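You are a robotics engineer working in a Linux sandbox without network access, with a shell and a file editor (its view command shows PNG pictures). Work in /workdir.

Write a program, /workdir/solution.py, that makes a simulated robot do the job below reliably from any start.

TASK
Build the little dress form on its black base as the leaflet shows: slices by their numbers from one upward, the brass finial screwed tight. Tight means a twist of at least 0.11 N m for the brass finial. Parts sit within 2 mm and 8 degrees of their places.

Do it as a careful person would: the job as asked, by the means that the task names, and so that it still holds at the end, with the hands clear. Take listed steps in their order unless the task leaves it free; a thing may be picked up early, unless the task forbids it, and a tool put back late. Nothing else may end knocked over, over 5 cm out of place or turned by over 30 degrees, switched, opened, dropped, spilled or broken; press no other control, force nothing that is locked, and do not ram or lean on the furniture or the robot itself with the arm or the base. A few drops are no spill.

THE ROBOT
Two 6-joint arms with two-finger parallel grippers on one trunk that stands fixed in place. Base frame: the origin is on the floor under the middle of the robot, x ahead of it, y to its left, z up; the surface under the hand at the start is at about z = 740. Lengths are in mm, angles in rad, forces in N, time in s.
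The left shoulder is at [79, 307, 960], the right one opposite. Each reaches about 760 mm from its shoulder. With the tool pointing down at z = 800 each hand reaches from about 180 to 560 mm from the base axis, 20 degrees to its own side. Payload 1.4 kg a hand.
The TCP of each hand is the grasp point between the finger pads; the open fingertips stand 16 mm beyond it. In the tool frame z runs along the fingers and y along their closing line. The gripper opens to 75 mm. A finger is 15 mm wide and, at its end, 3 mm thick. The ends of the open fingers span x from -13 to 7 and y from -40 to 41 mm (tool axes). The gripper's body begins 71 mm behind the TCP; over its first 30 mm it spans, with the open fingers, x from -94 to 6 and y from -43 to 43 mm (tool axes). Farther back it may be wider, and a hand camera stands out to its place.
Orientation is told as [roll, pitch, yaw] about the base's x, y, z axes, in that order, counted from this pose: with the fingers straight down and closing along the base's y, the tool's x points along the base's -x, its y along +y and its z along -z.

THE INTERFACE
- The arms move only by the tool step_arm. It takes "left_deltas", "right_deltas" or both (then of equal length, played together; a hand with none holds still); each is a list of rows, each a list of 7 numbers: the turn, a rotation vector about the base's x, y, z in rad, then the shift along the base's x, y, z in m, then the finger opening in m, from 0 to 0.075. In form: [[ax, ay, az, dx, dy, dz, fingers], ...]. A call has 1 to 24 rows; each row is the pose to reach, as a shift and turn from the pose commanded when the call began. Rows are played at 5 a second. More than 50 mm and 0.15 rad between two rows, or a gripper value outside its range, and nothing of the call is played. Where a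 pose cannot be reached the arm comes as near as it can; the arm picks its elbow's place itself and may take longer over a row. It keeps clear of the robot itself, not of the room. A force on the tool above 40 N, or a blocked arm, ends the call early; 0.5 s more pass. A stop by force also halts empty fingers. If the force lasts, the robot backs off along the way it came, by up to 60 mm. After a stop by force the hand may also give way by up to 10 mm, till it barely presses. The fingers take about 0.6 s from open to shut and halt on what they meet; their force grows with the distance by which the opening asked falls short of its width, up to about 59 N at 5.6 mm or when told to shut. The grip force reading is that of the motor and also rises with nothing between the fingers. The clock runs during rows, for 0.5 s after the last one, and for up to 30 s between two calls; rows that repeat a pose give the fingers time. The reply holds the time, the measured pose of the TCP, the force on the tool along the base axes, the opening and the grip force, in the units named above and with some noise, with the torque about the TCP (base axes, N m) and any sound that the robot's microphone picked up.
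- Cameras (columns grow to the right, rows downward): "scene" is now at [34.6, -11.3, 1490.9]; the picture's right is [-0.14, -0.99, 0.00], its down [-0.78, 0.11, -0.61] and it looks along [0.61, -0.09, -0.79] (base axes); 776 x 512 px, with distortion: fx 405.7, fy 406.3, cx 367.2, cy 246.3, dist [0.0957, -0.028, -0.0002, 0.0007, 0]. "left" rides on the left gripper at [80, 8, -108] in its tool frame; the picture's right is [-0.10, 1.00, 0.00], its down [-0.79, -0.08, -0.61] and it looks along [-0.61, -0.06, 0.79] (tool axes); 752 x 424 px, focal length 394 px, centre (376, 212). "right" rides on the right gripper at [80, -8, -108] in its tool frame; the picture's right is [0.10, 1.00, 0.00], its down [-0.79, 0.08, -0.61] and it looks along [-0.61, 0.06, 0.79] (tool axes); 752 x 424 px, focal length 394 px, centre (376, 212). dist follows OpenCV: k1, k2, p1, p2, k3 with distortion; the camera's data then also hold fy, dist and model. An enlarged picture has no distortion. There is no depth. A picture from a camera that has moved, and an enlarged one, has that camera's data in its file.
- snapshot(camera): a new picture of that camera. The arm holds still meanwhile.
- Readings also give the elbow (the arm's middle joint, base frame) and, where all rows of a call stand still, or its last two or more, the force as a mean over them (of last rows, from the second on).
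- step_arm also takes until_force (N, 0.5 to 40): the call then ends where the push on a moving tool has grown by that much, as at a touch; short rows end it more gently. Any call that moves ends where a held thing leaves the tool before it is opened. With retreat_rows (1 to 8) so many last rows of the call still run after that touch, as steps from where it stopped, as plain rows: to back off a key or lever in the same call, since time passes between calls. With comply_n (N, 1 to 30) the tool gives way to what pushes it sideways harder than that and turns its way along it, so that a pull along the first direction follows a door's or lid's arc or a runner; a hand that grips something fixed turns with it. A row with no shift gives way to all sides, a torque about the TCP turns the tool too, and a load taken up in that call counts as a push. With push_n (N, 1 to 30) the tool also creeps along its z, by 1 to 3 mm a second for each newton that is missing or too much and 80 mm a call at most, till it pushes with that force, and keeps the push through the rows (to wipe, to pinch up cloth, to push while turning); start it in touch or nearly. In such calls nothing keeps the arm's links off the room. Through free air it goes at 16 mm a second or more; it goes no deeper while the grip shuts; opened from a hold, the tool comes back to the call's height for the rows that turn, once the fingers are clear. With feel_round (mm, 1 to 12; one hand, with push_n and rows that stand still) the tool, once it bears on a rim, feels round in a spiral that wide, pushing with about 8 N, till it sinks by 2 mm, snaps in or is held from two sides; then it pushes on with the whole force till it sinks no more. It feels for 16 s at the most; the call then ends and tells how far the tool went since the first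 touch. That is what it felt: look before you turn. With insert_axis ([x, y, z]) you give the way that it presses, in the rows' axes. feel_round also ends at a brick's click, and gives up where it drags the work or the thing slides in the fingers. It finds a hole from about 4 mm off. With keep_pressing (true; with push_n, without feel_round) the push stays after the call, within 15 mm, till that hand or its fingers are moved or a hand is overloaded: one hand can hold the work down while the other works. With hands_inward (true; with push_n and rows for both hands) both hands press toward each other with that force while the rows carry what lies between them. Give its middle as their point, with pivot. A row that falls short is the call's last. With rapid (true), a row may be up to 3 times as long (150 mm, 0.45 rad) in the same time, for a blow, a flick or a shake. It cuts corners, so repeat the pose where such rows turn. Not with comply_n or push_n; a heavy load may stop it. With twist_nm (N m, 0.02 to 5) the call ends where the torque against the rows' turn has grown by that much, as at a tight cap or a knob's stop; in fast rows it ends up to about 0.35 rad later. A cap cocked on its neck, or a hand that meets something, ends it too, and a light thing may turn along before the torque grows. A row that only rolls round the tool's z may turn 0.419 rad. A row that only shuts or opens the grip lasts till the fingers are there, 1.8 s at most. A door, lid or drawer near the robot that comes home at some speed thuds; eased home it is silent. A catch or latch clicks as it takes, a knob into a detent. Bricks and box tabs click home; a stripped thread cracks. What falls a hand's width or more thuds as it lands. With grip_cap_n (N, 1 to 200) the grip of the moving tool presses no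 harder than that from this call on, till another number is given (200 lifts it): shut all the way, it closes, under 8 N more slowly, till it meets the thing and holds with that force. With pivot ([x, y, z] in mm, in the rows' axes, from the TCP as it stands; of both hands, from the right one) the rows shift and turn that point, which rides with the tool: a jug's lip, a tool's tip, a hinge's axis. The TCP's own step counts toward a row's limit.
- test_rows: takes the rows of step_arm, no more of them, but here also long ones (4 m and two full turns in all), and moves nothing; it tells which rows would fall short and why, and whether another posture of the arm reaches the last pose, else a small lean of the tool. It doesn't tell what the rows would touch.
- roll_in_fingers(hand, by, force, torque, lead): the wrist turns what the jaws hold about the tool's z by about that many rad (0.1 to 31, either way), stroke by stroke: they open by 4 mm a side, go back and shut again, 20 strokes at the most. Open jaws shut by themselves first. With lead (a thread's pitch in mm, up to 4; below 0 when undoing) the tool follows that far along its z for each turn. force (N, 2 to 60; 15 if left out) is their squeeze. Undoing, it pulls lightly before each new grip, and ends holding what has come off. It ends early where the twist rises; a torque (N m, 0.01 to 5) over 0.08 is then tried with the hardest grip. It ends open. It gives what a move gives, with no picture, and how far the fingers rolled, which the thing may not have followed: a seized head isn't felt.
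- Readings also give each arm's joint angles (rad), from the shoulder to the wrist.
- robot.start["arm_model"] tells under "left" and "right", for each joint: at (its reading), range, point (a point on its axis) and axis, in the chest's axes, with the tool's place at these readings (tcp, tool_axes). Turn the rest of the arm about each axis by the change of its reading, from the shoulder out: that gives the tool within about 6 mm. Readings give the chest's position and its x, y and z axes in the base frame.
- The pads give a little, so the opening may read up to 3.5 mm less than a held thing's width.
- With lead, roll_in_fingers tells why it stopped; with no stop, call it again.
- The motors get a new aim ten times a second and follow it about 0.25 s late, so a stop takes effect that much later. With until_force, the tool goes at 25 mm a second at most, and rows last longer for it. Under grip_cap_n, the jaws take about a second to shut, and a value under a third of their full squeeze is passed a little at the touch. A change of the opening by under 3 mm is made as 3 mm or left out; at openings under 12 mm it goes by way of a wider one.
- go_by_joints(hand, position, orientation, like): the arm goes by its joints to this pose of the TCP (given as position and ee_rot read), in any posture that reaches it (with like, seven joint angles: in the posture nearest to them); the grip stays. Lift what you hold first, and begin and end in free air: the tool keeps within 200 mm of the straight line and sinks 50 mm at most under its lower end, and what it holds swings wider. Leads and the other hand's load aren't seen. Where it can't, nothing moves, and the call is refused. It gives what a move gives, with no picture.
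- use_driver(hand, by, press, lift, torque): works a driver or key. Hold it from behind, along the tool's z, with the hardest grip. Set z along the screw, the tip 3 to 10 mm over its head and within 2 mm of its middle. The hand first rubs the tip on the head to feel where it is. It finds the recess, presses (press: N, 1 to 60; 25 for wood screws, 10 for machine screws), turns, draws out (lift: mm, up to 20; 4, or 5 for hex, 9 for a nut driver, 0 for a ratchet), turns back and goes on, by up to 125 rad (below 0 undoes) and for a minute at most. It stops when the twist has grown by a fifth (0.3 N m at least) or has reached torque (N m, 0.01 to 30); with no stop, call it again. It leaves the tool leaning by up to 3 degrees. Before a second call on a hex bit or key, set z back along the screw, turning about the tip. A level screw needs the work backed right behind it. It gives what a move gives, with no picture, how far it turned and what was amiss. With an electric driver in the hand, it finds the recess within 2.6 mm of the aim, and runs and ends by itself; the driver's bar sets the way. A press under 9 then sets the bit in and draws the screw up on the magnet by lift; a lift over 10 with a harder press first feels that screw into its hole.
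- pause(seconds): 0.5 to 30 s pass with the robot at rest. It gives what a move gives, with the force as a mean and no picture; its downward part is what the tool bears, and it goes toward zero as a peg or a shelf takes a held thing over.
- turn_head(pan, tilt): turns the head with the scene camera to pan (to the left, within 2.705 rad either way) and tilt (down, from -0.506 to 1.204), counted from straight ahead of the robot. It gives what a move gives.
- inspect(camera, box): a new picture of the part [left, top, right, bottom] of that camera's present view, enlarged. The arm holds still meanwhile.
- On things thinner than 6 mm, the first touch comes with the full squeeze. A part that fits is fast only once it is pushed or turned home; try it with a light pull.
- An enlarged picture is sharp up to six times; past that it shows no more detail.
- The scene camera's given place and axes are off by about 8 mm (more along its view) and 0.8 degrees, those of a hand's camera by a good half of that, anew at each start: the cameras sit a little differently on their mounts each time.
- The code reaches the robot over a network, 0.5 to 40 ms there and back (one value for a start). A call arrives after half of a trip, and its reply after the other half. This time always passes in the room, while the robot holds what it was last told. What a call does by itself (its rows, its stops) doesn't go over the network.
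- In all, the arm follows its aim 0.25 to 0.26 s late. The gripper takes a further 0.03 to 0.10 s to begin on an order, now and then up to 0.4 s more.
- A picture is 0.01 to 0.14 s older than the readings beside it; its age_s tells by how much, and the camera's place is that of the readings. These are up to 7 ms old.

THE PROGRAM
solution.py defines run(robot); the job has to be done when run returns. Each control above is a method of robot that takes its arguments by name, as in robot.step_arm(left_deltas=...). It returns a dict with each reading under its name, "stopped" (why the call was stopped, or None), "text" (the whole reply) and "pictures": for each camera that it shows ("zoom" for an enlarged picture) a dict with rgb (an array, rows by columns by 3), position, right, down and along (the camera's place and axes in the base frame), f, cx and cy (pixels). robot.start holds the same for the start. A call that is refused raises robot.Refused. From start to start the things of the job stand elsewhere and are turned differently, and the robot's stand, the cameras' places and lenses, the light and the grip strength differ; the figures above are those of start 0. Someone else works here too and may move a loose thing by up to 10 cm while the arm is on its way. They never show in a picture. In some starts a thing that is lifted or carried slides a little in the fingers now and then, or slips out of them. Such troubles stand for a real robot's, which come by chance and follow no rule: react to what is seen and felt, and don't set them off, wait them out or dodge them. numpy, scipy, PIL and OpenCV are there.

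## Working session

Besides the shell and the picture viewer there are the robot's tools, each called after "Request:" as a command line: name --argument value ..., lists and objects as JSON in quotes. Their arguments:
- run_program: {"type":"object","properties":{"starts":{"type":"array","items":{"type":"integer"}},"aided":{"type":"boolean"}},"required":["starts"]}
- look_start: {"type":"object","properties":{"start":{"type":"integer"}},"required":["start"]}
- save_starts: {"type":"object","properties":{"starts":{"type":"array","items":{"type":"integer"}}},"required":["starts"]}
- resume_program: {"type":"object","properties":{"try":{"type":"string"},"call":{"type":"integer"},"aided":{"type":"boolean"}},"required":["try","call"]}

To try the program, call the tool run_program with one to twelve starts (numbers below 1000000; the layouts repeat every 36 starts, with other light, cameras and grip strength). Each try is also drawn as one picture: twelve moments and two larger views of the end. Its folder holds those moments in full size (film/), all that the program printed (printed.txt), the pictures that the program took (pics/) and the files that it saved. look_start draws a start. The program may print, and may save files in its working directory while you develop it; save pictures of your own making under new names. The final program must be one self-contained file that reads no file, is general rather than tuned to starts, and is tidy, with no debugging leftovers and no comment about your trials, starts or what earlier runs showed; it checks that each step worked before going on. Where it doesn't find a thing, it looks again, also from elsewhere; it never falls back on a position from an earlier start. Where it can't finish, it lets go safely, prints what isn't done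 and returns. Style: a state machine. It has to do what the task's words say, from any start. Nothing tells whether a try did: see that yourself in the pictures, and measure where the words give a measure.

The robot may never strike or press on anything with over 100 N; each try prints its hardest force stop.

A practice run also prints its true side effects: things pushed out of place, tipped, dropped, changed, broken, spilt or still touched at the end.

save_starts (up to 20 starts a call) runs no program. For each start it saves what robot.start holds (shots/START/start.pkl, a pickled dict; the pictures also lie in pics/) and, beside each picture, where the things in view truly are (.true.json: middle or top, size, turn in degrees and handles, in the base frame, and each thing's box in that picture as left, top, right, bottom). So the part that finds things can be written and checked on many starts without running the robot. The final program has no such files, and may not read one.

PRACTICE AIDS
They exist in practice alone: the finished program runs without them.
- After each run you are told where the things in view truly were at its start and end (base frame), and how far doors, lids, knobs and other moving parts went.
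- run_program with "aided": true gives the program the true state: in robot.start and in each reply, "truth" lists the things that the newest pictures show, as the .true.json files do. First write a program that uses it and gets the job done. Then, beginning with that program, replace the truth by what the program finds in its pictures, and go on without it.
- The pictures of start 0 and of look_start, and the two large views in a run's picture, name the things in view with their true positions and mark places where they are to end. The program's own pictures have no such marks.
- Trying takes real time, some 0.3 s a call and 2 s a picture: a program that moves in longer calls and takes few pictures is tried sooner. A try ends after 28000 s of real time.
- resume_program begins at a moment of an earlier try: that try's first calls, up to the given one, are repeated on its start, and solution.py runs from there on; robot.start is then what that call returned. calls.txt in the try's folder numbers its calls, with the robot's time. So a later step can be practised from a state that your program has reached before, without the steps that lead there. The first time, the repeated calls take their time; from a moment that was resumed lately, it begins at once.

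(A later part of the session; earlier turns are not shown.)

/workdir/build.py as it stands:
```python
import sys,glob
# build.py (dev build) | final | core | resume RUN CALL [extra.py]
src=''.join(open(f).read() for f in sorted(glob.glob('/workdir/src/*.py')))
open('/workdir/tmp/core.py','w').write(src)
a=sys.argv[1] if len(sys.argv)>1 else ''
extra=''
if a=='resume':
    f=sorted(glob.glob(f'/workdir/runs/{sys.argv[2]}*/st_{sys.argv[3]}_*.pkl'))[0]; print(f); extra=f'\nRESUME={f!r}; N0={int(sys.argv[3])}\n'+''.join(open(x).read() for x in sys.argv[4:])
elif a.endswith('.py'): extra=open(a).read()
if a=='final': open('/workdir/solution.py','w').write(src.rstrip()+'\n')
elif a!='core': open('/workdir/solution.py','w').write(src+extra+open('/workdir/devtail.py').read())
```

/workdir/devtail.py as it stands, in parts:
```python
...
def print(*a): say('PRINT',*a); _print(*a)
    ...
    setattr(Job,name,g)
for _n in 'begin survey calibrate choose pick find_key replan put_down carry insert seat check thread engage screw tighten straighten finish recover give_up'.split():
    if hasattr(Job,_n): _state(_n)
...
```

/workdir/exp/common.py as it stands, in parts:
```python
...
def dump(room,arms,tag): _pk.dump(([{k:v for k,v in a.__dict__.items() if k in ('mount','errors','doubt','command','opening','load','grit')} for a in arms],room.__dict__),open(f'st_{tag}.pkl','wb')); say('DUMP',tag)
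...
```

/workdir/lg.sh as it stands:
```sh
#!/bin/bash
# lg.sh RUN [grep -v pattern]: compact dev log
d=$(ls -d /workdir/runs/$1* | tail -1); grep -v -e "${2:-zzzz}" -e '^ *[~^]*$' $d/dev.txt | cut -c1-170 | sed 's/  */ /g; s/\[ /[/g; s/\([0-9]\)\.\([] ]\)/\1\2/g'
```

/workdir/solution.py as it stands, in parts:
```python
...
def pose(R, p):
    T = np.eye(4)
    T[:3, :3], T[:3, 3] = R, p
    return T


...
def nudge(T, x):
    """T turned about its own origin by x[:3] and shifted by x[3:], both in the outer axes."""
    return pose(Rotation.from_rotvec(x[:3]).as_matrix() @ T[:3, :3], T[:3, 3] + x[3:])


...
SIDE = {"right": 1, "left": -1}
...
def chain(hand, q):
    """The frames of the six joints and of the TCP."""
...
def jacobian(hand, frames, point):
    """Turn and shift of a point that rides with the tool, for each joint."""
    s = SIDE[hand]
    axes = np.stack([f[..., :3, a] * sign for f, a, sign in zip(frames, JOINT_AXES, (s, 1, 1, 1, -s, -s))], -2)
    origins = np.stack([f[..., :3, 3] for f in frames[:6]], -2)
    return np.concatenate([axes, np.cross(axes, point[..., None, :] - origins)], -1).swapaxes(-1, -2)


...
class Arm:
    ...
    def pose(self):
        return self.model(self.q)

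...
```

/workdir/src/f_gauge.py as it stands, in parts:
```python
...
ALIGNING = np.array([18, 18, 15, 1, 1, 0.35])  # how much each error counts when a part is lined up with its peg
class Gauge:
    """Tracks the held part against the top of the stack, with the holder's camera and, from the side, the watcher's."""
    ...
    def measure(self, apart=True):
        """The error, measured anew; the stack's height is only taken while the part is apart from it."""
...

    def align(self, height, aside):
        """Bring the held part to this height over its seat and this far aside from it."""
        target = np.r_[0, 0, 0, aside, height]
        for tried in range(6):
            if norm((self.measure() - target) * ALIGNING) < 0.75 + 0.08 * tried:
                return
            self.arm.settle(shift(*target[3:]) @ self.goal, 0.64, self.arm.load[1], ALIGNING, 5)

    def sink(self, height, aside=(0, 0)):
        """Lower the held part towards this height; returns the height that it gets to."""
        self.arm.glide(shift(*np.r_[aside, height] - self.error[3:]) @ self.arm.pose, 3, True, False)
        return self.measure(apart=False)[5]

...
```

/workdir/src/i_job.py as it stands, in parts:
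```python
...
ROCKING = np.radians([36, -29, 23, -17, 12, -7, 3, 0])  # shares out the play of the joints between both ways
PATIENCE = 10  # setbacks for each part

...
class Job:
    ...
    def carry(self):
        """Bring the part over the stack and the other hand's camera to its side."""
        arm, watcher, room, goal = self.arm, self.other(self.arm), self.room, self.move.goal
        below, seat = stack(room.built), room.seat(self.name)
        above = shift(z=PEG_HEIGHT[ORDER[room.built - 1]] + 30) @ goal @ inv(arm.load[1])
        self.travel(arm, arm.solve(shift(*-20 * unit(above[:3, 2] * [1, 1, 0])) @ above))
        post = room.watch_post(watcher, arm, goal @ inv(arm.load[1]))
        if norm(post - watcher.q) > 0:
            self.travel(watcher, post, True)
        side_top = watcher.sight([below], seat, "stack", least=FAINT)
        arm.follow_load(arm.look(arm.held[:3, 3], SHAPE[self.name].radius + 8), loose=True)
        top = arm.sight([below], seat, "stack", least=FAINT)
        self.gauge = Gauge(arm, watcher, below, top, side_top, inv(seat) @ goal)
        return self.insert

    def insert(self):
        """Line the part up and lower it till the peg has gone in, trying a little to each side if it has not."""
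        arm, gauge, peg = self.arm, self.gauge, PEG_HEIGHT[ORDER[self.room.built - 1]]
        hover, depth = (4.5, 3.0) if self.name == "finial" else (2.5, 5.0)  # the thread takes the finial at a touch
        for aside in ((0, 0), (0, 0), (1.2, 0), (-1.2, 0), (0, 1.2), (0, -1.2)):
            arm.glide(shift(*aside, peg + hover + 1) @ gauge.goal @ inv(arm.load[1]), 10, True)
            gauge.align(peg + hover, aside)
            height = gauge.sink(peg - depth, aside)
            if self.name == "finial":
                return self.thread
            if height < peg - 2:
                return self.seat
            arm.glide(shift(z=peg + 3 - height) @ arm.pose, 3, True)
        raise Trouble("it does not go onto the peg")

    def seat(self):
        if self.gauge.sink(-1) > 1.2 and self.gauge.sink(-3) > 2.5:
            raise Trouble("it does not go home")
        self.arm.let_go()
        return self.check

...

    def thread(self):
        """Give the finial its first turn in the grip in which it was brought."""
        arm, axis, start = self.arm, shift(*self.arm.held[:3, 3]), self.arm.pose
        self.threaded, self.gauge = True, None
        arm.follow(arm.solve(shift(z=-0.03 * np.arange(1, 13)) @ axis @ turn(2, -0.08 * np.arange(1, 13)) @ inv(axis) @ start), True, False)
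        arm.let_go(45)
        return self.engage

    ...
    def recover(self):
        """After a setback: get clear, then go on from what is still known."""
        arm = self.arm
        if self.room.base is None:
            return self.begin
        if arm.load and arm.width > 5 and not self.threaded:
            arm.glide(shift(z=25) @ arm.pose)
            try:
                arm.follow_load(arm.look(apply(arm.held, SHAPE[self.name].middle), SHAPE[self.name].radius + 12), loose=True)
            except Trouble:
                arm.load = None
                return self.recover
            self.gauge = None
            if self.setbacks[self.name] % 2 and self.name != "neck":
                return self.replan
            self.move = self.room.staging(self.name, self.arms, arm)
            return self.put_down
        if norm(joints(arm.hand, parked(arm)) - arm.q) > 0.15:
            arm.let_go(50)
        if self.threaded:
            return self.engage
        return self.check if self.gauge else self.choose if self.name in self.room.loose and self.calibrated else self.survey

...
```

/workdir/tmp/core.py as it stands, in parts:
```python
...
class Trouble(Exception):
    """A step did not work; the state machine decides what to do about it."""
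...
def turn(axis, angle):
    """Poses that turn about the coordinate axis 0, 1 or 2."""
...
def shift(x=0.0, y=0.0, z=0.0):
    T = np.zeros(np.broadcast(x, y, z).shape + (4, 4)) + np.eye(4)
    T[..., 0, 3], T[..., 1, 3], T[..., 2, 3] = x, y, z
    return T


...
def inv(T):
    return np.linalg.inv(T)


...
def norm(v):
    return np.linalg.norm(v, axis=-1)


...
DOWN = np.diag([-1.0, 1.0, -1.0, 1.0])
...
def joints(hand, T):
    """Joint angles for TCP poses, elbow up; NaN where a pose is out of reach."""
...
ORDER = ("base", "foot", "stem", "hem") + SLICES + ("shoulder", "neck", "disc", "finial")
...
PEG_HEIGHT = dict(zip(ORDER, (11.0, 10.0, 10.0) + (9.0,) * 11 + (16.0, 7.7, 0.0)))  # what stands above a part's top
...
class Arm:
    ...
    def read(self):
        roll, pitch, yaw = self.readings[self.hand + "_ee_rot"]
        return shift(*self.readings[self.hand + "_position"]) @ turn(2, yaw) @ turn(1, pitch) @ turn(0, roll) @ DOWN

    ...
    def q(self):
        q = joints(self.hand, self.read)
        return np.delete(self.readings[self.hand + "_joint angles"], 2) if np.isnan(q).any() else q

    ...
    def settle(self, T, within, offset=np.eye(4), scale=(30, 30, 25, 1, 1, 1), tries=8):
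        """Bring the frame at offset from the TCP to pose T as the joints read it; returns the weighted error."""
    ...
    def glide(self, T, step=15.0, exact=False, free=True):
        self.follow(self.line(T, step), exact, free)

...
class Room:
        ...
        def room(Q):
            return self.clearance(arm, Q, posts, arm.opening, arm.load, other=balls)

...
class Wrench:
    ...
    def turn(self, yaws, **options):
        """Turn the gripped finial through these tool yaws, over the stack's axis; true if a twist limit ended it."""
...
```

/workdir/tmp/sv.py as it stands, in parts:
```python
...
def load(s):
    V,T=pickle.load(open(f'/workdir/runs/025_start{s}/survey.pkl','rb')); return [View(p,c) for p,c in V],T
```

```bash
cd /workdir && python3 - <<'E'
import re
p='src/f_gauge.py'; s=open(p).read()
old=s[s.index('    def align(self'):s.index('    def sink(self')]
new='''    def hover(self, height, aside=(0, 0)):
        self.arm.glide(shift(*aside, height) @ self.goal @ inv(self.arm.load[1]), 10, True)

    def align(self, height, aside, floor=-np.inf):
        """Bring the held part to this height over its seat and this far aside; false if it is found below the floor."""
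        target = np.r_[0, 0, 0, aside, height]
        self.hover(height + 1, aside)
        for tried in range(6):
            error = self.measure()
            if error[5] < floor or norm((error - target) * ALIGNING) < 0.75 + 0.08 * tried:
                break
            self.arm.settle(shift(*target[3:]) @ self.goal, 0.64, self.arm.load[1], ALIGNING, 5)
        return error[5] >= floor

'''
s=s.replace(old,new); open(p,'w').write(s)
p='src/i_job.py'; s=open(p).read()
old=s[s.index('        self.gauge = Gauge(arm, watcher'):s.index('    def seat(self):')]
new='''        self.gauge = Gauge(arm, watcher, below, top, side_top, inv(seat) @ goal)
        self.gauge.hover(PEG_HEIGHT[ORDER[room.built - 1]] + 13)
        self.gauge.measure()
        return self.offer if self.name == "finial" else self.insert

    def insert(self):
        """Line the part up and lower it till the peg has gone in, trying a little to each side if it has not."""
        arm, gauge, peg = self.arm, self.gauge, PEG_HEIGHT[ORDER[self.room.built - 1]]
        for aside in TRIES:
            gauge.align(peg + 2.5, aside)
            height = gauge.sink(peg - 5, aside)
            if height < peg - 2:
                return self.seat
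            arm.glide(shift(z=peg + 3 - height) @ arm.pose, 3, True)
        raise Trouble("it does not go onto the peg")

'''
s=s.replace(old,new)
s=s.replace('''    def thread(self):''','''    def offer(self):
        """Lower the finial onto its stud. The thread takes it at a touch; after that, lifting it would lift the neck."""
        gauge, stud = self.gauge, PEG_HEIGHT["disc"]
        gauge.measure()
        for tried, aside in enumerate(TRIES):
            caught = not gauge.align(stud + 4, aside, stud + 0.8) and tried
            self.threaded = True
            if gauge.sink(stud - 3.5, aside) < stud - 0.6 or caught:
                return self.thread
            self.threaded = False
        raise Trouble("it does not go onto its stud")

    def thread(self):''')
s=s.replace("        self.threaded, self.gauge = True, None\n","        self.gauge = None\n")
s=s.replace("PATIENCE = 10","TRIES = ((0, 0), (0, 0), (1.2, 0), (-1.2, 0), (0, 1.2), (0, -1.2))  # how far aside a part is tried on its peg\nPATIENCE = 10")
open(p,'w').write(s)
p='devtail.py'; s=open(p).read()
s=s.replace("check thread engage","check offer thread engage"); open(p,'w').write(s)
E
python3 build.py resume 027 810
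```

```text
/workdir/runs/027_start1/st_810_finial_carry.pkl
```

Request:
resume_program --try "027_start1" --call 810 --aided true

```text
start 1: the program ran to its end; ended at 1922 s after 491 calls; force stops 0; side effects: none; picture: runs/028_start1/film.png
truly, at the start (base frame, mm): bun foot middle [434.0, 351.0, 754.0], turned -99.0 degrees; turned stem middle [337.0, -196.0, 762.0], turned -139.0 degrees; hem plate middle [609.0, -120.0, 751.0], turned -153.0 degrees; form slice middle [449.0, -292.0, 753.0], turned -94.0 degrees; form slice middle [358.0, 37.0, 753.0], turned 164.0 degrees; form slice middle [348.0, -302.0, 753.0], turned 155.0 degrees; form slice middle [550.0, 315.0, 753.0], turned -74.0 degrees; form slice middle [478.0, -116.0, 753.0], turned -149.0 degrees; form slice middle [385.0, 213.0, 753.0], turned -121.0 degrees; form slice middle [538.0, -286.0, 753.0], turned 9.0 degrees; form slice middle [494.0, 143.0, 753.0], turned 154.0 degrees; form slice middle [361.0, -86.0, 753.0], turned -30.0 degrees; shoulder piece middle [404.0, 505.0, 753.0], turned 144.0 degrees; form neck middle [451.0, -394.0, 757.0], turned 136.0 degrees; neck disc middle [352.0, 128.0, 744.0], turned 140.0 degrees; brass finial middle [582.0, -391.0, 750.0], turned -150.0 degrees
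truly, at the end (base frame, mm): bun foot middle [495.0, 10.0, 773.0], turned -90.0 degrees; turned stem middle [494.0, 9.0, 799.0], turned -90.0 degrees; hem plate middle [494.0, 9.0, 822.0], turned -90.0 degrees; form slice middle [495.0, 9.0, 838.0], turned -91.0 degrees; form slice middle [496.0, 9.0, 856.0], turned -88.0 degrees; form slice middle [496.0, 9.0, 874.0], turned -89.0 degrees; form slice middle [495.0, 9.0, 892.0], turned -88.0 degrees; form slice middle [494.0, 9.0, 910.0], turned -90.0 degrees; form slice middle [493.0, 9.0, 928.0], turned -89.0 degrees; form slice middle [490.0, 9.0, 946.0], turned -90.0 degrees; form slice middle [490.0, 10.0, 964.0], turned -90.0 degrees; form slice middle [492.0, 10.0, 982.0], turned -92.0 degrees; shoulder piece middle [495.0, 10.0, 1000.0], turned -93.0 degrees; form neck middle [494.0, 9.0, 1021.0], turned -93.0 degrees; neck disc middle [494.0, 9.0, 1027.0], turned 177.0 degrees; brass finial middle [494.0, 9.0, 1045.0], turned 92.0 degrees
finial: the finial has left the fingers
finial: the jaws shut to 30.4 mm on something 21.8 mm wide
finial: the top of the form is not to be seen
finial: the top of the form is not to be seen
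finial: the top of the form is not to be seen
Built, with the finial tight; the top stands 1.8 mm and -2 degrees off.
```

```bash
cd /workdir && ./lg.sh 028 | cut -c1-150 | head -150
```

```text
810|0|0 -- carry finial right [-1 77] True 0.5 [493 18]
815|1|1025 sight 47 l stack [0.1 0.2 1 ] [0.3 0.3 -2.2]
816|2|1025 PRINT finial: the finial has left the fingers
816|2|1025 -- recover
818|2|1028 -- survey
826|6|1041 search head fl:46[617 -351]
826|6|1041 == pick finial right [-112 90] False 2.4 [621 -352]
828|7|1048 sight 54 49 r finial [-0 -0 1.2] [0.3 -0.7 0.3]
830|8|1050 sight 52 61 r finial [-0 -0 0.9] [-0.3 -1.7 0.2]
837|9|1058 grip 26.2 26.3 0.62
839|10|1059 inhand 33 76 [-2.7 0 0.2] [-1.6 1.5 -1.4]
839|10|1059 -- put_down finial right [-112 90] False 2.4 [540 -379]
841|11|1062 inhand 78 78 [0 -0 0] [-0 0 -0]
847|12|1069 == pick finial right [0 77] True 0.4 [541 -379]
849|13|1073 sight 58 73 r finial [0 -0 0.1] [0.4 0.2 -0.1]
851|14|1074 sight 56 62 r finial [-0 -0 -0.3] [1.4 -2 -0.4]
857|15|1082 grip 21.1 21.8 0.61
859|16|1083 inhand 60 77 [0 0.3 -0 ] [-2.6 0 -0.5]
859|16|1083 -- carry finial right [-1 77] True 0.6 [493 18]
864|17|1098 sight 46 l stack [0.1 0.1 1.2] [0.9 0.6 -0.2]
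865|18|1098 inhand 76 76 [0 0.1 0 ] [-0 -0 -0]
866|19|1098 sight 58 r stack [0.1 0.1 0.1] [-2 0.4 1.1]
869|21|1100 measure 74 54 62 40 [-0.6 1.3 -0.1] [-3.1 0.1 13.9] dv [-0.6 -1 -0.1]
869|21|1100 -- offer
871|23|1100 measure 74 60 62 41 [-0.7 1.3 -0.1] [-3.3 0.4 13.9] dv [0.1 0.3 0.2]
874|25|1102 measure 72 60 67 53 [-0.4 1.1 0 ] [-1.3 -1.5 8.4] dv [-0.6 -1.3 -1.5]
877|27|1103 measure 63 49 down [0.3 -0.8 6.7]
877|27|1103 -- thread
880|27|1109 -- engage
884|28|1121 measure 78 61 yaw 36 [491.1 19.5 1031.3] tw -17 rise 6.55 neck[496 12 1021] y-109 t0 finial[496 12 1051] y60 t0
887|29|1124 measure 62 67 yaw 36 [490.3 20.7 1031.4] tw -16 rise 6.59 neck[496 12 1021] y-109 t0 finial[496 12 1051] y60 t0
889|30|1128 measure 58 76 yaw -15 [490.1 20.6 1031.6] tw -16 rise 6.48 neck[496 12 1021] y-108 t0 finial[496 12 1051] y60 t0
891|31|1133 measure 70 76 yaw 87 [491.5 17.8 1032 ] tw -15 rise 6.25 neck[496 12 1021] y-108 t0 finial[496 12 1051] y60 t0
891|31|1133 -- screw
893|32|1134 measure 67 74 yaw 87 [491.3 17.7 1032.2] tw -15 rise 6.11 neck[496 12 1021] y-108 t0 finial[496 12 1051] y60 t0
894|32|1137 grip 21.1 21.8 12 0.74
899|33|1150 measure 66 74 yaw 87 [492 17.5 1032.2] tw -19 rise 5.84 neck[496 13 1021] y-113 t0 finial[496 13 1050] y-42 t0
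902|33|1155 grip 21.4 21.8 12 0.74
907|34|1168 measure 67 76 yaw 87 [491.9 17.8 1032.7] tw -20 rise 5.53 neck[496 13 1021] y-114 t0 finial[496 13 1050] y-143 t0
910|34|1173 grip 21.1 21.8 12 0.76
915|35|1185 measure 66 76 yaw 87 [491.9 17.5 1032.3] tw -21 rise 5.28 neck[496 13 1021] y-115 t0 finial[496 13 1050] y127 t0
918|35|1191 grip 20.5 21.8 12 0.76
923|36|1203 measure 66 77 yaw 87 [492.1 18.7 1032.5] tw -22 rise 5.19 neck[496 13 1021] y-115 t0 finial[496 13 1049] y25 t0
926|36|1208 grip 21.1 21.8 12 0.77
931|37|1221 measure 66 74 yaw 87 [491.9 18.4 1031.8] tw -22 rise 4.91 neck[496 13 1021] y-116 t0 finial[496 13 1049] y-75 t0
934|37|1226 grip 21.4 21.8 12 0.74
939|38|1239 measure 70 77 yaw 87 [492 19 1032.1] tw -22 rise 4.71 neck[496 13 1021] y-116 t0 finial[497 13 1049] y-175 t0
942|38|1244 grip 20.2 21.8 12 0.77
947|39|1257 measure 67 75 yaw 87 [492.1 18.4 1031.9] tw -22 rise 4.41 neck[496 13 1021] y-116 t0 finial[496 13 1049] y91 t0
948|39|1260 grip 20.8 21.8 12 0.75
953|40|1272 measure 63 78 yaw 87 [492.4 18.1 1031.7] tw -23 rise 4.12 neck[496 13 1021] y-117 t0 finial[496 13 1048] y-12 t0
954|40|1275 grip 21.1 21.8 12 0.78
959|41|1287 measure 66 79 yaw 87 [492.1 18.5 1031.9] tw -23 rise 3.85 neck[496 13 1021] y-117 t0 finial[496 13 1048] y-112 t0
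962|41|1293 grip 21.4 21.8 12 0.79
967|42|1305 measure 64 79 yaw 87 [492.1 18.6 1032.1] tw -24 rise 3.59 neck[496 13 1021] y-117 t0 finial[496 13 1048] y149 t0
970|42|1311 grip 21.1 21.8 12 0.79
975|43|1323 measure 65 79 yaw 87 [492.4 18.1 1032.1] tw -24 rise 3.36 neck[496 13 1021] y-117 t0 finial[497 13 1048] y56 t0
977|43|1327 grip 20.5 21.8 12 0.79
982|44|1340 measure 62 74 yaw 87 [492.3 18.6 1031.9] tw -24 rise 3.10 neck[496 13 1021] y-118 t0 finial[496 13 1047] y-47 t0
984|44|1344 grip 21.1 21.8 12 0.74
989|45|1356 measure 63 74 yaw 87 [491.9 18.8 1031.7] tw -24 rise 2.80 neck[496 13 1021] y-118 t0 finial[496 13 1047] y-148 t0
992|45|1362 grip 21.1 21.8 12 0.74
997|46|1374 measure 67 74 yaw 87 [492.2 18.2 1031.9] tw -25 rise 2.55 neck[496 13 1021] y-118 t0 finial[496 13 1047] y112 t0
1000|46|1379 x grip
1000|46|1379 PRINT finial: the jaws shut to 30.4 mm on something 21.8 mm wide
1000|46|1379 -- recover
1002|46|1381 -- engage
1004|47|1386 measure 49 66 yaw 36 [491.4 20.6 1031.1] tw -16 rise 2.74 neck[496 14 1021] y-116 t0 finial[496 14 1047] y115 t0
1007|48|1389 measure 57 60 yaw 36 [491.7 20.7 1031 ] tw -26 rise 2.77 neck[496 14 1021] y-116 t0 finial[496 14 1047] y115 t0
1009|49|1393 measure 63 60 yaw -15 [491.5 21.8 1031.3] tw -27 rise 2.88 neck[496 14 1021] y-116 t0 finial[496 14 1047] y115 t0
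1011|50|1398 measure 69 75 yaw 87 [491.7 19.6 1031.7] tw -24 rise 2.80 neck[496 13 1021] y-115 t0 finial[496 13 1047] y115 t0
1011|50|1398 -- screw
1013|51|1400 measure 63 79 yaw 87 [491.9 19.3 1032 ] tw -24 rise 2.70 neck[496 13 1021] y-115 t0 finial[496 13 1047] y115 t0
1016|51|1405 grip 20.8 21.8 12 0.79
1021|52|1418 measure 69 77 yaw 87 [492.3 18.9 1031.9] tw -25 rise 2.37 neck[496 13 1021] y-119 t0 finial[497 13 1046] y20 t0
1024|52|1423 grip 20.5 21.8 12 0.77
1029|53|1435 measure 66 75 yaw 87 [491.9 19.1 1031.8] tw -25 rise 2.09 neck[496 13 1021] y-118 t0 finial[496 13 1046] y-83 t0
1032|53|1440 grip 21.4 21.8 12 0.75
1037|54|1454 measure 64 76 yaw 87 [491.7 19.6 1031.9] tw -26 rise 1.85 neck[496 14 1021] y-119 t0 finial[496 14 1046] y176 t0
1038|54|1456 grip 21.4 21.8 12 0.76
1043|55|1469 measure 63 76 yaw 87 [491.3 19.8 1031.8] tw -27 rise 1.51 neck[496 14 1021] y-120 t0 finial[496 14 1046] y77 t0
1045|55|1473 grip 21.1 21.8 12 0.76
1050|56|1486 measure 65 76 yaw 87 [492.4 18.7 1031.9] tw -27 rise 1.30 neck[496 13 1021] y-120 t0 finial[496 14 1045] y-15 t0
1052|56|1490 grip 21.1 21.8 12 0.76
1057|57|1503 measure 76 75 yaw 87 [492 19.7 1032.9] tw -27 rise 1.07 neck[496 13 1021] y-121 t0 finial[496 13 1045] y-116 t0
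1060|57|1508 grip 21.4 21.8 12 0.75
1063|57|1515 -- tighten
1065|58|1520 measure 67 79 yaw 87 [492.4 18.9 1031.6] tw -28 rise 0.82 neck[496 13 1021] y-121 t0 finial[496 13 1045] y144 t0
1068|58|1525 grip 21.1 21.8 30 0.79
1073|59|1542 measure 63 78 yaw 87 [492.2 19.7 1031.7] tw -35 rise 0.72 neck[497 12 1021] y-127 t0 finial[497 12 1045] y59 t0
1074|59|1544 grip 20.8 21.8 30 0.78
1075|59|1548 TEXT stopped in row 9 (right hand): the torque grew by the amount asked; the commanded pose is now the measured one
1075|59|1548 turn True yaw 59 [-2.3, -1.2, 0.8] [-0.02, -0.09, 0.1]
1077|61|1548 posture 54 54 [1.7 5.7] -60.3 s5:96,14,-35 s7:97,14,-45 s9:97,15,-55 nk:97,16,-65 fl:96,17,120
1082|62|1554 measure 64 79 yaw 87 [492.9 19.1 1031.7] tw -35 rise 0.62 neck[498 13 1021] y-126 t0 finial[498 13 1045] y60 t0
1084|64|1554 posture 51 42 [2.4 2.4] -36.7 s5:96,12,-23 s7:96,12,-28 s9:98,12,-34 nk:98,13,-36 fl:98,13,150
1084|64|1554 -- straighten
1086|65|1556 measure 67 74 yaw 87 [493.8 18.8 1031.6] tw -35 rise 0.74 neck[498 13 1021] y-126 t0 finial[498 13 1045] y60 t0
1088|67|1556 posture 52 45 [2.5 2.5] -36.7 s5:96,12,-23 s7:96,12,-28 s9:98,12,-34 nk:98,13,-36 fl:98,13,150
1090|68|1561 measure 51 68 yaw -0 [493.8 19.8 1031.1] tw -34 rise 0.84 neck[497 13 1021] y-126 t0 finial[497 13 1045] y60 t0
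1093|68|1566 grip 21.1 21.8 15 0.68
1097|68|1585 turn False yaw 36 [5.7, 2.2, 1.7] [-0.05, 0.09, 0.17]
1101|69|1590 measure 57 76 yaw 87 [489.8 13.3 1031.5] tw -26 rise 0.75 neck[494 7 1021] y-79 t0 finial[494 7 1045] y107 t0
1103|71|1590 posture 52 41 [-1.5 -3.4] 11.2 s5:94,7,8 s7:94,7,12 s9:94,6,11 nk:94,7,11 fl:94,7,197
1105|72|1594 measure 52 67 yaw 44 [489.9 13.3 1031.4] tw -43 rise 0.77 neck[494 7 1021] y-79 t0 finial[494 7 1045] y107 t0
1108|72|1599 grip 21.1 21.8 15 0.67
1111|72|1615 turn False yaw 32 [-0.3, -1.3, -0.7] [0.09, -0.11, 0.14]
1117|73|1623 measure 55 79 yaw 87 [490.5 15.4 1031.7] tw -43 rise 0.86 neck[495 9 1021] y-83 t0 finial[495 9 1045] y103 t0
1119|75|1623 posture 52 43 [-0.4 -2.3] 7.4 s5:94,9,4 s7:94,8,6 s9:94,9,6 nk:95,9,7 fl:95,9,193
1121|76|1626 measure 52 69 yaw 40 [489.7 16 1031.2] tw -43 rise 0.80 neck[494 9 1021] y-84 t0 finial[494 9 1045] y102 t0
1124|76|1632 grip 21.1 21.8 15 0.69
1127|76|1648 turn False yaw 32 [3.6, 1.0, 0.7] [0.08, -0.11, 0.07]
1133|77|1657 measure 54 76 yaw 87 [489.9 15.8 1031.7] tw -42 rise 0.84 neck[494 9 1021] y-83 t0 finial[494 9 1045] y103 t0
1135|79|1657 x posture 51 38
1135|79|1657 PRINT finial: the top of the form is not to be seen
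1135|79|1657 -- recover
1137|79|1660 -- engage
1139|80|1665 measure 64 54 yaw 36 [491 16.4 1030.5] tw 7 rise 1.00 neck[494 9 1021] y-83 t0 finial[494 9 1045] y103 t0
1142|81|1668 measure 60 66 yaw 36 [489.9 15.9 1031 ] tw 7 rise 0.81 neck[494 9 1021] y-83 t0 finial[494 9 1045] y103 t0
1144|82|1672 measure 61 69 yaw -15 [489.1 17.7 1031 ] tw 8 rise 0.80 neck[494 9 1021] y-83 t0 finial[494 9 1045] y103 t0
1146|83|1677 measure 69 79 yaw 87 [489.6 16.1 1031.3] tw 6 rise 0.77 neck[494 9 1021] y-83 t0 finial[494 9 1045] y103 t0
1146|83|1677 -- screw
1146|83|1677 -- tighten
1148|84|1679 measure 65 71 yaw 87 [489.6 15.9 1031.6] tw 6 rise 0.83 neck[494 9 1021] y-83 t0 finial[494 9 1045] y103 t0
1151|84|1684 grip 21.1 21.8 30 0.71
1152|84|1693 TEXT stopped in row 23 (right hand): the torque grew by the amount asked; the commanded pose is now the measured one
1152|84|1693 turn True yaw -5 [5.1, 6.0, 4.5] [-0.08, 0.02, 0.05]
1157|85|1702 measure 57 76 yaw 87 [492.8 17.6 1031.7] tw 15 rise 0.62 neck[497 12 1021] y-124 t0 finial[497 12 1045] y61 t0
1159|86|1703 measure 54 80 yaw 87 [492.3 18.5 1031.8] tw 15 rise 0.66 neck[497 12 1021] y-124 t0 finial[497 12 1045] y61 t0
1162|86|1708 grip 20.8 21.8 30 0.8
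1163|86|1712 TEXT stopped in row 8 (right hand): the torque grew by the amount asked; the commanded pose is now the measured one
1163|86|1712 turn True yaw 60 [-0.4, 0.3, -0.4] [-0.01, -0.03, 0.06]
1165|88|1712 posture 53 59 [1 3.3] -57.3 s5:95,12,-33 s7:96,13,-43 s9:96,14,-52 nk:96,14,-62 fl:96,14,123
1170|89|1718 measure 54 74 yaw 87 [491.5 18.4 1032 ] tw 6 rise 0.73 neck[496 12 1021] y-124 t0 finial[496 12 1045] y62 t0
1172|91|1718 x posture 53 36
1172|91|1718 PRINT finial: the top of the form is not to be seen
1172|91|1718 -- recover
1174|91|1722 -- engage
1176|92|1727 measure 66 73 yaw 36 [491.5 18.5 1030.8] tw -17 rise 0.74 neck[496 12 1021] y-124 t0 finial[496 12 1045] y62 t0
1179|93|1730 measure 60 79 yaw 36 [491.3 19.2 1031 ] tw -34 rise 0.74 neck[496 12 1021] y-124 t0 finial[496 12 1045] y62 t0
1181|94|1733 measure 55 70 yaw -15 [490.9 20 1031.1] tw -34 rise 0.79 neck[496 12 1021] y-124 t0 finial[496 12 1045] y62 t0
1183|95|1739 measure 67 70 yaw 87 [491.2 18.8 1031.7] tw -32 rise 0.77 neck[496 12 1021] y-123 t0 finial[496 12 1045] y62 t0
1183|95|1739 -- screw
1183|95|1739 -- tighten
1185|96|1740 measure 65 73 yaw 87 [492.2 17.7 1031.6] tw -32 rise 0.68 neck[496 12 1021] y-123 t0 finial[496 12 1045] y62 t0
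1188|96|1745 grip 20.8 21.8 30 0.73
1189|96|1749 TEXT stopped in row 9 (right hand): the torque grew by the amount asked; the commanded pose is now the measured one
1189|96|1749 turn True yaw 61 [-2.6, -1.2, 0.7] [0.03, -0.08, 0.02]
1191|98|1749 posture 53 59 [3 3.1] -56.2 s5:96,12,-32 s7:97,12,-42 s9:97,14,-51 nk:98,13,-61 fl:98,14,124
1196|99|1755 measure 64 75 yaw 87 [493.5 18.3 1031.7] tw -32 rise 0.67 neck[498 13 1021] y-122 t0 finial[498 13 1045] y63 t0
```

View /workdir/runs/028_start1/film.png

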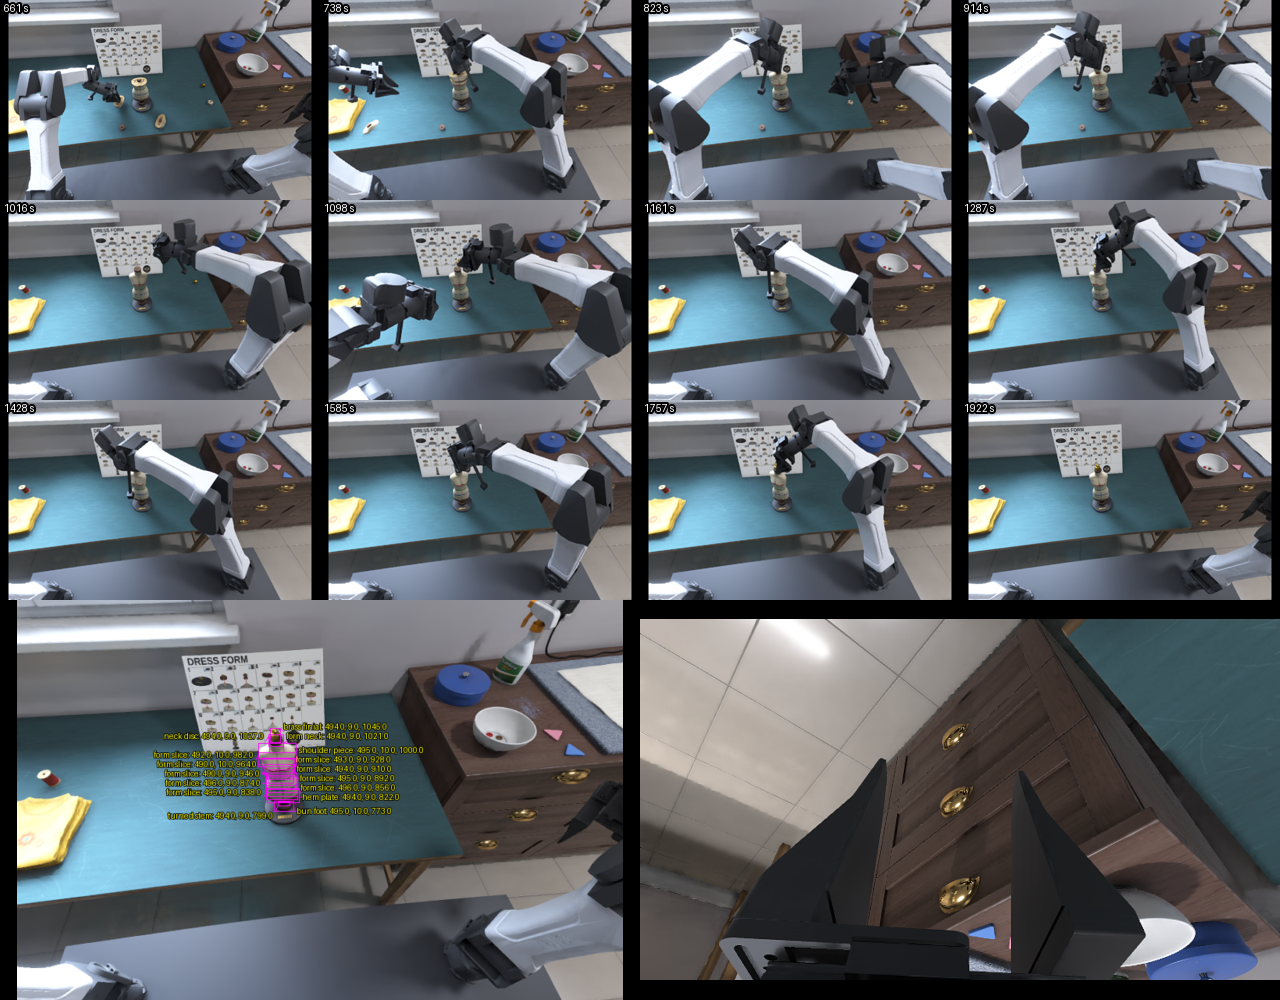

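```bash
cd /workdir && ./lg.sh 028 | cut -c1-150 | tail -n +151 | grep -v "^.* measure\| grip " ; cat > tmp/a1.py <<'E'
import pickle,sys,numpy as np
exec(open('/workdir/tmp/core.py').read())
np.set_printoptions(precision=1,suppress=True,linewidth=200)
import glob
run,n0,a,b,hand=sys.argv[1],int(sys.argv[2]),int(sys.argv[3]),int(sys.argv[4]),sys.argv[5]
LOG,FITS=pickle.load(open(glob.glob(f'/workdir/runs/{run}*/log.pkl')[0],'rb'))
def rd(r):
    roll,pitch,yaw=r[hand+'_ee_rot']; return shift(*r[hand+'_position'])@turn(2,yaw)@turn(1,pitch)@turn(0,roll)@DOWN
prev=None
for L in LOG:
    if hand+'_position' not in L['r']: continue
    T=rd(L['r']); q=joints(hand,T)
    if a<=L['n']+n0<=b and hand+'_deltas' in L['args']:
        rows=np.array(L['args'][hand+'_deltas'])
        print(L['n']+n0,len(rows),'pos',T[:3,3],'dq',(q-prev)*1000,'rows',rows[[-2,-1],3:6].ravel()*1000 if len(rows)>1 else '', 'q',q.round(2).tolist() if L['n']+n0==a else '')
    prev=q
E
python3 tmp/a1.py 028 810 860 880 right; python3 tmp/a1.py 028 810 984 1001 right
```

```text
1198|101|1755 x posture 53 36
1198|101|1755 PRINT finial: the top of the form is not to be seen
1198|101|1755 -- recover
1200|101|1758 -- engage
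1209|105|1776 -- screw
1209|105|1776 -- tighten
1213|106|1784 turn True yaw 57 [-3.3, -0.9, -0.2] [0.04, -0.11, 0.02]
1215|108|1784 posture 54 59 [1 2.8] -57.1 s5:95,12,-33 s7:96,12,-43 s9:96,13,-52 nk:96,13,-62 fl:96,13,123
1222|111|1790 posture 52 47 [2.3 1.9] -33.7 s5:96,11,-22 s7:96,11,-28 s9:98,12,-33 nk:97,12,-31 fl:97,12,154
1222|111|1790 -- straighten
1226|114|1792 posture 54 49 [2.4 1.8] -33.6 s5:96,11,-22 s7:96,11,-28 s9:98,12,-33 nk:97,12,-31 fl:97,12,154
1235|115|1820 turn False yaw 35 [5.3, 2.9, 1.0] [-0.01, 0.01, 0.16]
1243|118|1828 posture 51 44 [-1.3 -3.2] 1.7 s5:94,9,1 s7:94,8,2 s9:94,8,2 nk:93,8,3 fl:93,8,188
1249|119|1841 turn False yaw 33 [0.4, -1.3, -5.4] [0.13, -0.13, 0.1]
1257|122|1850 posture 51 44 [-0.9 -0.2] 3.2 s5:94,9,1 s7:94,9,1 s9:93,10,0 nk:94,10,0 fl:94,10,185
1263|123|1863 turn False yaw 33 [-0.3, -2.0, -4.9] [0.04, -0.12, 0.12]
1271|126|1871 posture 52 44 [-2.5 -2.1] -5.8 s5:94,9,0 s7:94,9,-1 s9:94,10,-4 nk:93,9,-4 fl:93,9,182
1277|127|1885 turn False yaw 33 [-0.2, -2.1, -1.5] [0.07, -0.1, 0.15]
1285|130|1894 posture 50 41 [-0.5 -0.1] 3.4 s5:94,9,1 s7:95,9,2 s9:95,10,2 nk:94,11,2 fl:94,11,187
1291|131|1906 turn False yaw 33 [1.0, -0.8, -0.4] [0.1, -0.15, 0.12]
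1295|131|1912 -- finish
1301|133|1922 posture 51 50 [-1 -1.5] -1.6 s5:94,9,0 s7:94,9,0 s9:94,10,-2 nk:94,9,-3 fl:94,9,182
1301|133|1922 PRINT Built, with the finial tight; the top stands 1.8 mm and -2 degrees off.
1301|133|1922 real 2198 cpu 37
860 24 pos [ 555.4  -73.3 1042.4] dq [ 335.7 -753.4  585.4 -983.6 -626.9 1118.1] rows [  8.1 296.8 239.6  -1.6 308.6 244.4] q [0.35, 0.3, 1.65, 0.07, 1.19, -0.45]
861 3 pos [ 489.   -12.  1072.7] dq [  75.  -115.8  140.4 -155.9 -216.5  252. ] rows [-44.5  42.5  19.6 -69.9  60.5  29.2] q 
867 6 pos [ 495.3    3.7 1054.1] dq [ 24.   64.5  -3.7 -61.2  31.7  13.7] rows [ 23.1  18.6 -29.1  17.1  13.  -26.2] q 
872 4 pos [ 496.2    2.3 1048. ] dq [ -5.4   5.7  24.  -36.5  -8.2   0.9] rows [  2.9  -2.8 -23.7   0.9  -1.6  -8.6] q 
875 5 pos [ 497.8    3.2 1045.6] dq [ 1.   8.3 -0.5 -8.4  3.   0.3] rows [  1.5   3.7 -24.1  -0.5   0.8  -8.4] q 
878 15 pos [ 491.5    8.4 1046.4] dq [ 360.6   22.   -43.8   53.5 1263.5  380.9] rows [-6.1  5.3 -9.  -5.3  2.5  2.1] q 
879 2 pos [ 491.8    7.8 1046.3] dq [-1.3 -0.4  0.9 -0.6 -0.3 -0.1] rows [0. 0. 0. 0. 0. 0.] q 
880 4 pos [ 448.3    7.3 1065.8] dq [  80.4 -128.7   81.    58.    71.5   38.9] rows [-40.2  -6.9  13.9 -50.9  -8.3  17.4] q 
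984 2 pos [ 499.9    3.9 1050.7] dq [-0.5  1.3 -3.7  2.8 -0.3 -0.6] rows [0. 0. 0. 0. 0. 0.] q [0.42, 0.75, 0.68, 1.14, 0.76, -0.87]
985 24 pos [ 487.5   13.5 1051.3] dq [ 393.   -71.6  126.1  -96.9 1590.5 1614.7] rows [-10.6   8.7  -7.  -10.6   9.   -6.8] q 
986 2 pos [ 488.2   13.5 1051.5] dq [   3.2   57.8 -108.3   90.7   24.1   53.6] rows [-0.4 -0.1 -0.  -0.4 -0.1 -0. ] q 
987 2 pos [ 488.2   13.4 1052.1] dq [ 0.3  0.4 -2.6  2.8  2.7  7.1] rows [0. 0. 0. 0. 0. 0.] q 
988 24 pos [ 499.9    3.6 1052.7] dq [ -398.3     4.5    -3.3    -7.3 -1622.  -1672.3] rows [ 11.1 -11.1  -1.3  10.2  -9.7   7.3] q 
990 4 pos [ 498.1    3.6 1047.6] dq [ 1.6 -0.5 16.4 -0.9  0.7 -1.6] rows [-3.6  3.2 -7.7  0.4  1.   0.1] q 
991 4 pos [ 501.5    4.8 1058.6] dq [  0.2  -0.7 -33.1  -1.    3.1   0.7] rows [ 4.3 -1.   6.3  0.1  0.2  0.4] q 
992 2 pos [ 501.1    5.1 1058.2] dq [ 0.7 -0.6  2.5 -0.9 -0.4  0.8] rows [0. 0. 0. 0. 0. 0.] q 
993 24 pos [ 490.3   13.5 1058.7] dq [ 391.2  -74.   135.4 -109.4 1600.4 1599.4] rows [-10.2   8.4  -7.3 -10.2   8.8  -7.2] q 
994 2 pos [ 489.4   12.4 1059. ] dq [   5.2   54.2 -103.9   98.5   30.9   65.1] rows [-0.4 -0.1 -0.  -0.4 -0.1 -0. ] q 
995 2 pos [ 489.1   12.2 1058.8] dq [ 0.3 -1.1  2.3  1.   1.3  5.7] rows [0. 0. 0. 0. 0. 0.] q 
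996 24 pos [ 498.8    2.5 1054. ] dq [ -399.6    13.7   -10.3    12.  -1633.3 -1670.8] rows [ 11.2 -11.2  -1.3  10.3  -9.8   7.2] q 
998 4 pos [ 498.4    2.7 1053.3] dq [ 0.5 -1.7  5.7 -2.9 -0.6  0.6] rows [  3.1   1.2 -14.7   0.8   0.2   0. ] q 
999 4 pos [ 497.7    2.6 1042. ] dq [  0.4  -0.8  41.2 -20.1   0.3   0.3] rows [ 2.1  1.3 -5.3 -0.   0.4  0. ] q 
1000 2 pos [ 497.7    2.6 1042.3] dq [ 0.2 -1.6  1.7 -1.7  0.9  0.6] rows [0. 0. 0. 0. 0. 0.] q 
1001 2 pos [ 497.7    2.6 1042.5] dq [ 0.   0.5 -1.7  1.2  0.   0. ] rows [0. 0. 0. 0. 0. 0.] q 
```

```bash
cd /workdir && cat > tmp/ldst.py <<'E'
import pickle,sys,glob,numpy as np
exec(open('/workdir/tmp/core.py').read())
def ldst(f):
    u=pickle.Unpickler(open(f,'rb')); u.persistent_load=lambda k: None if k=='robot' else globals()[k]; return u.load()
def states(run): return sorted(glob.glob(f'/workdir/runs/{run}*/st_*.pkl'),key=lambda f:int(f.split('st_')[-1].split('_')[0]))
E
cat > tmp/a2.py <<'E'
exec(open('/workdir/tmp/ldst.py').read())
np.set_printoptions(precision=1,suppress=True,linewidth=200)
for run,step in (('026',4),('027',4),('028',3)):
    for f in states(run)[::step][:9]:
        j=ldst(f); print(f.split('/')[-1][3:-4].ljust(22),*[a.grit.ravel() for a in j.arms[:1]])
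E
python3 tmp/a2.py
```

```text
21_foot_calibrate      [1. 1. 1. 1. 1. 1. 1. 1. 1. 1. 1. 1.]
84_stem_carry          [0.9 1.1 1.1 1.  1.2 1.1 1.1 1.2 1.1 1.  1.1 1.1]
133_hem_carry          [0.9 1.  1.1 1.  1.3 1.3 1.2 1.3 1.  1.  1.1 1.1]
158_hem_recover        [1.  1.  1.3 1.1 1.3 1.2 1.2 1.4 1.  1.  1.1 1.1]
219_slice2_choose      [1.  1.  1.1 1.2 1.3 1.2 1.2 1.2 1.  1.1 1.2 1.1]
304_slice4_choose      [0.9 1.  1.1 1.1 1.3 1.2 1.2 1.2 0.9 1.  1.2 1.2]
418_slice6_choose      [0.9 1.  1.1 1.2 1.4 1.1 1.4 1.  0.9 1.  1.2 1.2]
509_slice7_carry       [1.1 1.  1.1 1.1 1.4 1.2 1.4 1.2 0.9 1.  1.2 1.2]
606_slice8_recover     [1.1 1.  1.1 1.  1.4 1.3 1.3 1.1 0.8 1.  1.3 1.3]
549_slice8_carry       [1.1 1.  1.1 1.  1.4 1.2 1.4 1.2 0.8 1.  1.2 1.2]
638_shoulder_choose    [1.1 1.  1.  1.  1.5 1.2 1.4 1.2 0.8 1.  1.4 1.3]
699_neck_choose        [1.1 1.1 1.  1.1 1.4 1.1 1.5 1.2 0.9 1.  1.6 1.4]
759_disc_carry         [1.1 1.1 0.9 1.1 1.4 1.1 1.7 1.1 0.9 1.  1.6 1.5]
857_finial_thread      [1.  1.2 1.  1.4 1.7 1.1 1.8 1.1 0.9 0.8 1.4 1.2]
868_finial_recover     [1.1 1.2 1.4 1.4 1.7 1.1 1.8 1.2 0.9 1.  1.4 1.1]
876_finial_recover     [1.1 1.2 1.3 1.3 1.7 1.1 1.6 1.2 0.9 1.  1.4 1.1]
884_finial_recover     [1.1 1.2 1.2 1.3 1.7 1.1 1.5 1.1 0.9 1.  1.3 1.1]
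892_finial_recover     [1.1 1.2 1.2 1.3 1.7 1.1 1.4 1.1 0.9 1.  1.3 1. ]
810_finial_carry       [1.  1.1 0.9 1.1 1.4 1.1 1.7 1.1 0.9 0.9 1.6 1.4]
847_finial_choose      [1.  1.1 0.9 1.1 1.4 1.1 1.7 1.  0.9 0.8 1.6 1.4]
880_finial_engage      [1.2 1.1 0.8 1.3 1.4 1.2 1.7 1.1 0.7 0.8 1.6 1.3]
1002_finial_engage     [1.  1.1 1.3 1.1 1.6 1.4 1.6 1.1 1.6 1.2 1.5 1.2]
1084_finial_straighten [1.2 1.1 1.2 1.1 1.6 1.5 1.4 1.3 1.1 1.4 1.5 1.3]
1146_finial_screw      [1.1 1.1 1.3 1.1 1.7 1.5 1.3 1.4 1.2 1.6 1.6 1.4]
1174_finial_engage     [1.1 1.2 1.1 1.2 1.6 1.4 1.3 1.3 1.2 1.5 1.6 1.4]
1198_finial_recover    [1.  1.1 1.4 1.1 1.5 1.3 1.3 1.4 1.2 1.6 1.6 1.5]
1209_finial_screw      [1.1 1.2 1.6 1.2 1.6 1.4 1.4 1.5 1.3 1.7 1.7 1.6]
```

```bash
cd /workdir && for d in runs/025_*; do echo $d $(stat -c %y $d/solution.py | cut -c12-19) $(stat -c %y $d/pics/$(ls $d/pics | head -1) | cut -c12-19) $(stat -c %y $d/film.png | cut -c12-19); done; nproc; uptime
cat > tmp/a3.py <<'E'
exec(open('/workdir/tmp/ldst.py').read())
np.set_printoptions(precision=1,suppress=True,linewidth=200)
def leads(run,init=None):
    LOG,_=pickle.load(open(glob.glob(f'/workdir/runs/{run}*/log.pkl')[0],'rb')); out=[]
    cmd={h:None for h in SIDE}; prev={}
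    if init:
        j=ldst(glob.glob(init)[0])
        for a in j.arms: cmd[a.hand]=chain(a.hand,a.command)[-1]; prev[a.hand]=a.q
    for L in LOG:
        r=L['r']
        for h in SIDE:
            if h+'_position' not in r: continue
            roll,pitch,yaw=r[h+'_ee_rot']; T=shift(*r[h+'_position'])@turn(2,yaw)@turn(1,pitch)@turn(0,roll)@DOWN; q=joints(h,T)
            if L['name']=='go_by_joints' and L['args']['hand']==h:
                cmd[h]=pose(Rotation.from_euler('xyz',L['args']['orientation']).as_matrix(),L['args']['position'])@DOWN
            elif h+'_deltas' in L['args'] and cmd[h] is not None:
                rows=np.array(L['args'][h+'_deltas'])[:,:6]*[1,1,1,1e3,1e3,1e3]; Ts=[nudge(cmd[h],x) for x in rows]; cmd[h]=T if r['stopped'] else Ts[-1]
                if len(rows)>=4 and np.allclose(rows[-2],rows[-3]) and np.allclose(rows[-3],rows[-4]) and not np.allclose(rows[-1],rows[-2]):
                    out.append((SIDE[h],len(rows),q,joints(h,Ts[-2])-q,q-prev[h],joints(h,Ts[-1])-q))
            prev[h]=q
    return out
if __name__=='__main__':
    D=leads('026')+leads('027','/workdir/runs/026*/st_549_*')+leads('028','/workdir/runs/027*/st_810_*')
    pickle.dump(D,open('/workdir/tmp/leads.pkl','wb')); print(len(D))
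    for side in (1,-1):
        E=[d for d in D if d[0]==side]; h='right' if side==1 else 'left'
        Q=np.array([d[2] for d in E]); Ld=np.array([d[3] for d in E])*1000; M=np.array([d[4] for d in E])*1000
        fr=chain(h,Q); lever=jacobian(h,fr,fr[5][:,:3,3]-60*fr[5][:,:3,2])[:,5,:]
        print(h,len(E))
        for k in range(6):
            for s in (-1,1):
                m=(M[:,k]*s>5)&(Ld[:,k]*s>0); x=abs(lever[m,k]); y=abs(Ld[m,k])
                if k==0 or k==5: print(' J%d %+d n%d mean %.1f sd %.1f'%(k+1,s,m.sum(),y.mean(),y.std())); continue
                p=np.polyfit(x,y,1); print(' J%d %+d n%d mean %.1f sd %.1f | lever %.0f+-%.0f slope/100 %.1f res %.1f'%(k+1,s,m.sum(),y.mean(),y.std(),x.mean(),x.std(),p[0]*100,(y-np.polyval(p,x)).std()))
E
python3 tmp/a3.py
```

```text
runs/025_start0 00:21:08 00:00:00 00:00:00
runs/025_start1 00:21:12 00:00:00 00:00:00
runs/025_start10 00:20:32 00:00:00 00:00:00
runs/025_start11 00:21:11 00:00:00 00:00:00
runs/025_start2 00:20:51 00:00:00 00:00:00
runs/025_start3 00:20:32 00:00:00 00:00:00
runs/025_start4 00:20:53 00:00:00 00:00:00
runs/025_start5 00:20:52 00:00:00 00:00:00
runs/025_start6 00:21:12 00:00:00 00:00:00
runs/025_start7 00:20:31 00:00:00 00:00:00
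runs/025_start8 00:20:52 00:00:00 00:00:00
runs/025_start9 00:20:31 00:00:00 00:00:00
2
 02:24:55 up  8:38,  0 users,  load average: 0.00, 0.00, 0.00
487
right 315
 J1 -1 n60 mean 6.9 sd 2.2
 J1 +1 n54 mean 7.4 sd 3.1
 J2 -1 n24 mean 32.3 sd 6.5 | lever 424+-55 slope/100 7.7 res 4.9
 J2 +1 n113 mean 26.9 sd 8.2 | lever 438+-53 slope/100 4.9 res 7.8
 J3 -1 n103 mean 21.0 sd 11.1 | lever 298+-41 slope/100 4.4 res 10.9
 J3 +1 n55 mean 12.8 sd 6.6 | lever 310+-44 slope/100 3.7 res 6.4
 J4 -1 n101 mean 28.1 sd 8.0 | lever 72+-35 slope/100 6.5 res 7.6
 J4 +1 n61 mean 26.1 sd 9.9 | lever 58+-35 slope/100 5.2 res 9.7
 J5 -1 n83 mean 21.5 sd 3.2 | lever 26+-15 slope/100 6.1 res 3.1
 J5 +1 n74 mean 21.8 sd 4.2 | lever 14+-14 slope/100 0.4 res 4.2
 J6 -1 n103 mean 16.1 sd 3.7
 J6 +1 n72 mean 16.4 sd 3.5
left 172
 J1 -1 n28 mean 7.5 sd 2.5
 J1 +1 n18 mean 9.5 sd 4.2
 J2 -1 n17 mean 27.7 sd 10.5 | lever 411+-97 slope/100 9.7 res 4.6
 J2 +1 n45 mean 24.8 sd 5.8 | lever 411+-64 slope/100 4.5 res 5.0
 J3 -1 n26 mean 22.0 sd 7.6 | lever 267+-33 slope/100 3.2 res 7.5
 J3 +1 n47 mean 12.8 sd 7.5 | lever 297+-40 slope/100 -2.1 res 7.5
 J4 -1 n59 mean 23.1 sd 6.7 | lever 59+-29 slope/100 -2.7 res 6.7
 J4 +1 n19 mean 19.9 sd 5.5 | lever 25+-26 slope/100 0.1 res 5.5
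 J5 -1 n19 mean 19.2 sd 2.9 | lever 30+-13 slope/100 7.9 res 2.8
 J5 +1 n25 mean 21.4 sd 3.1 | lever 12+-15 slope/100 -0.2 res 3.1
 J6 -1 n45 mean 15.3 sd 3.2
 J6 +1 n53 mean 16.7 sd 3.9
```

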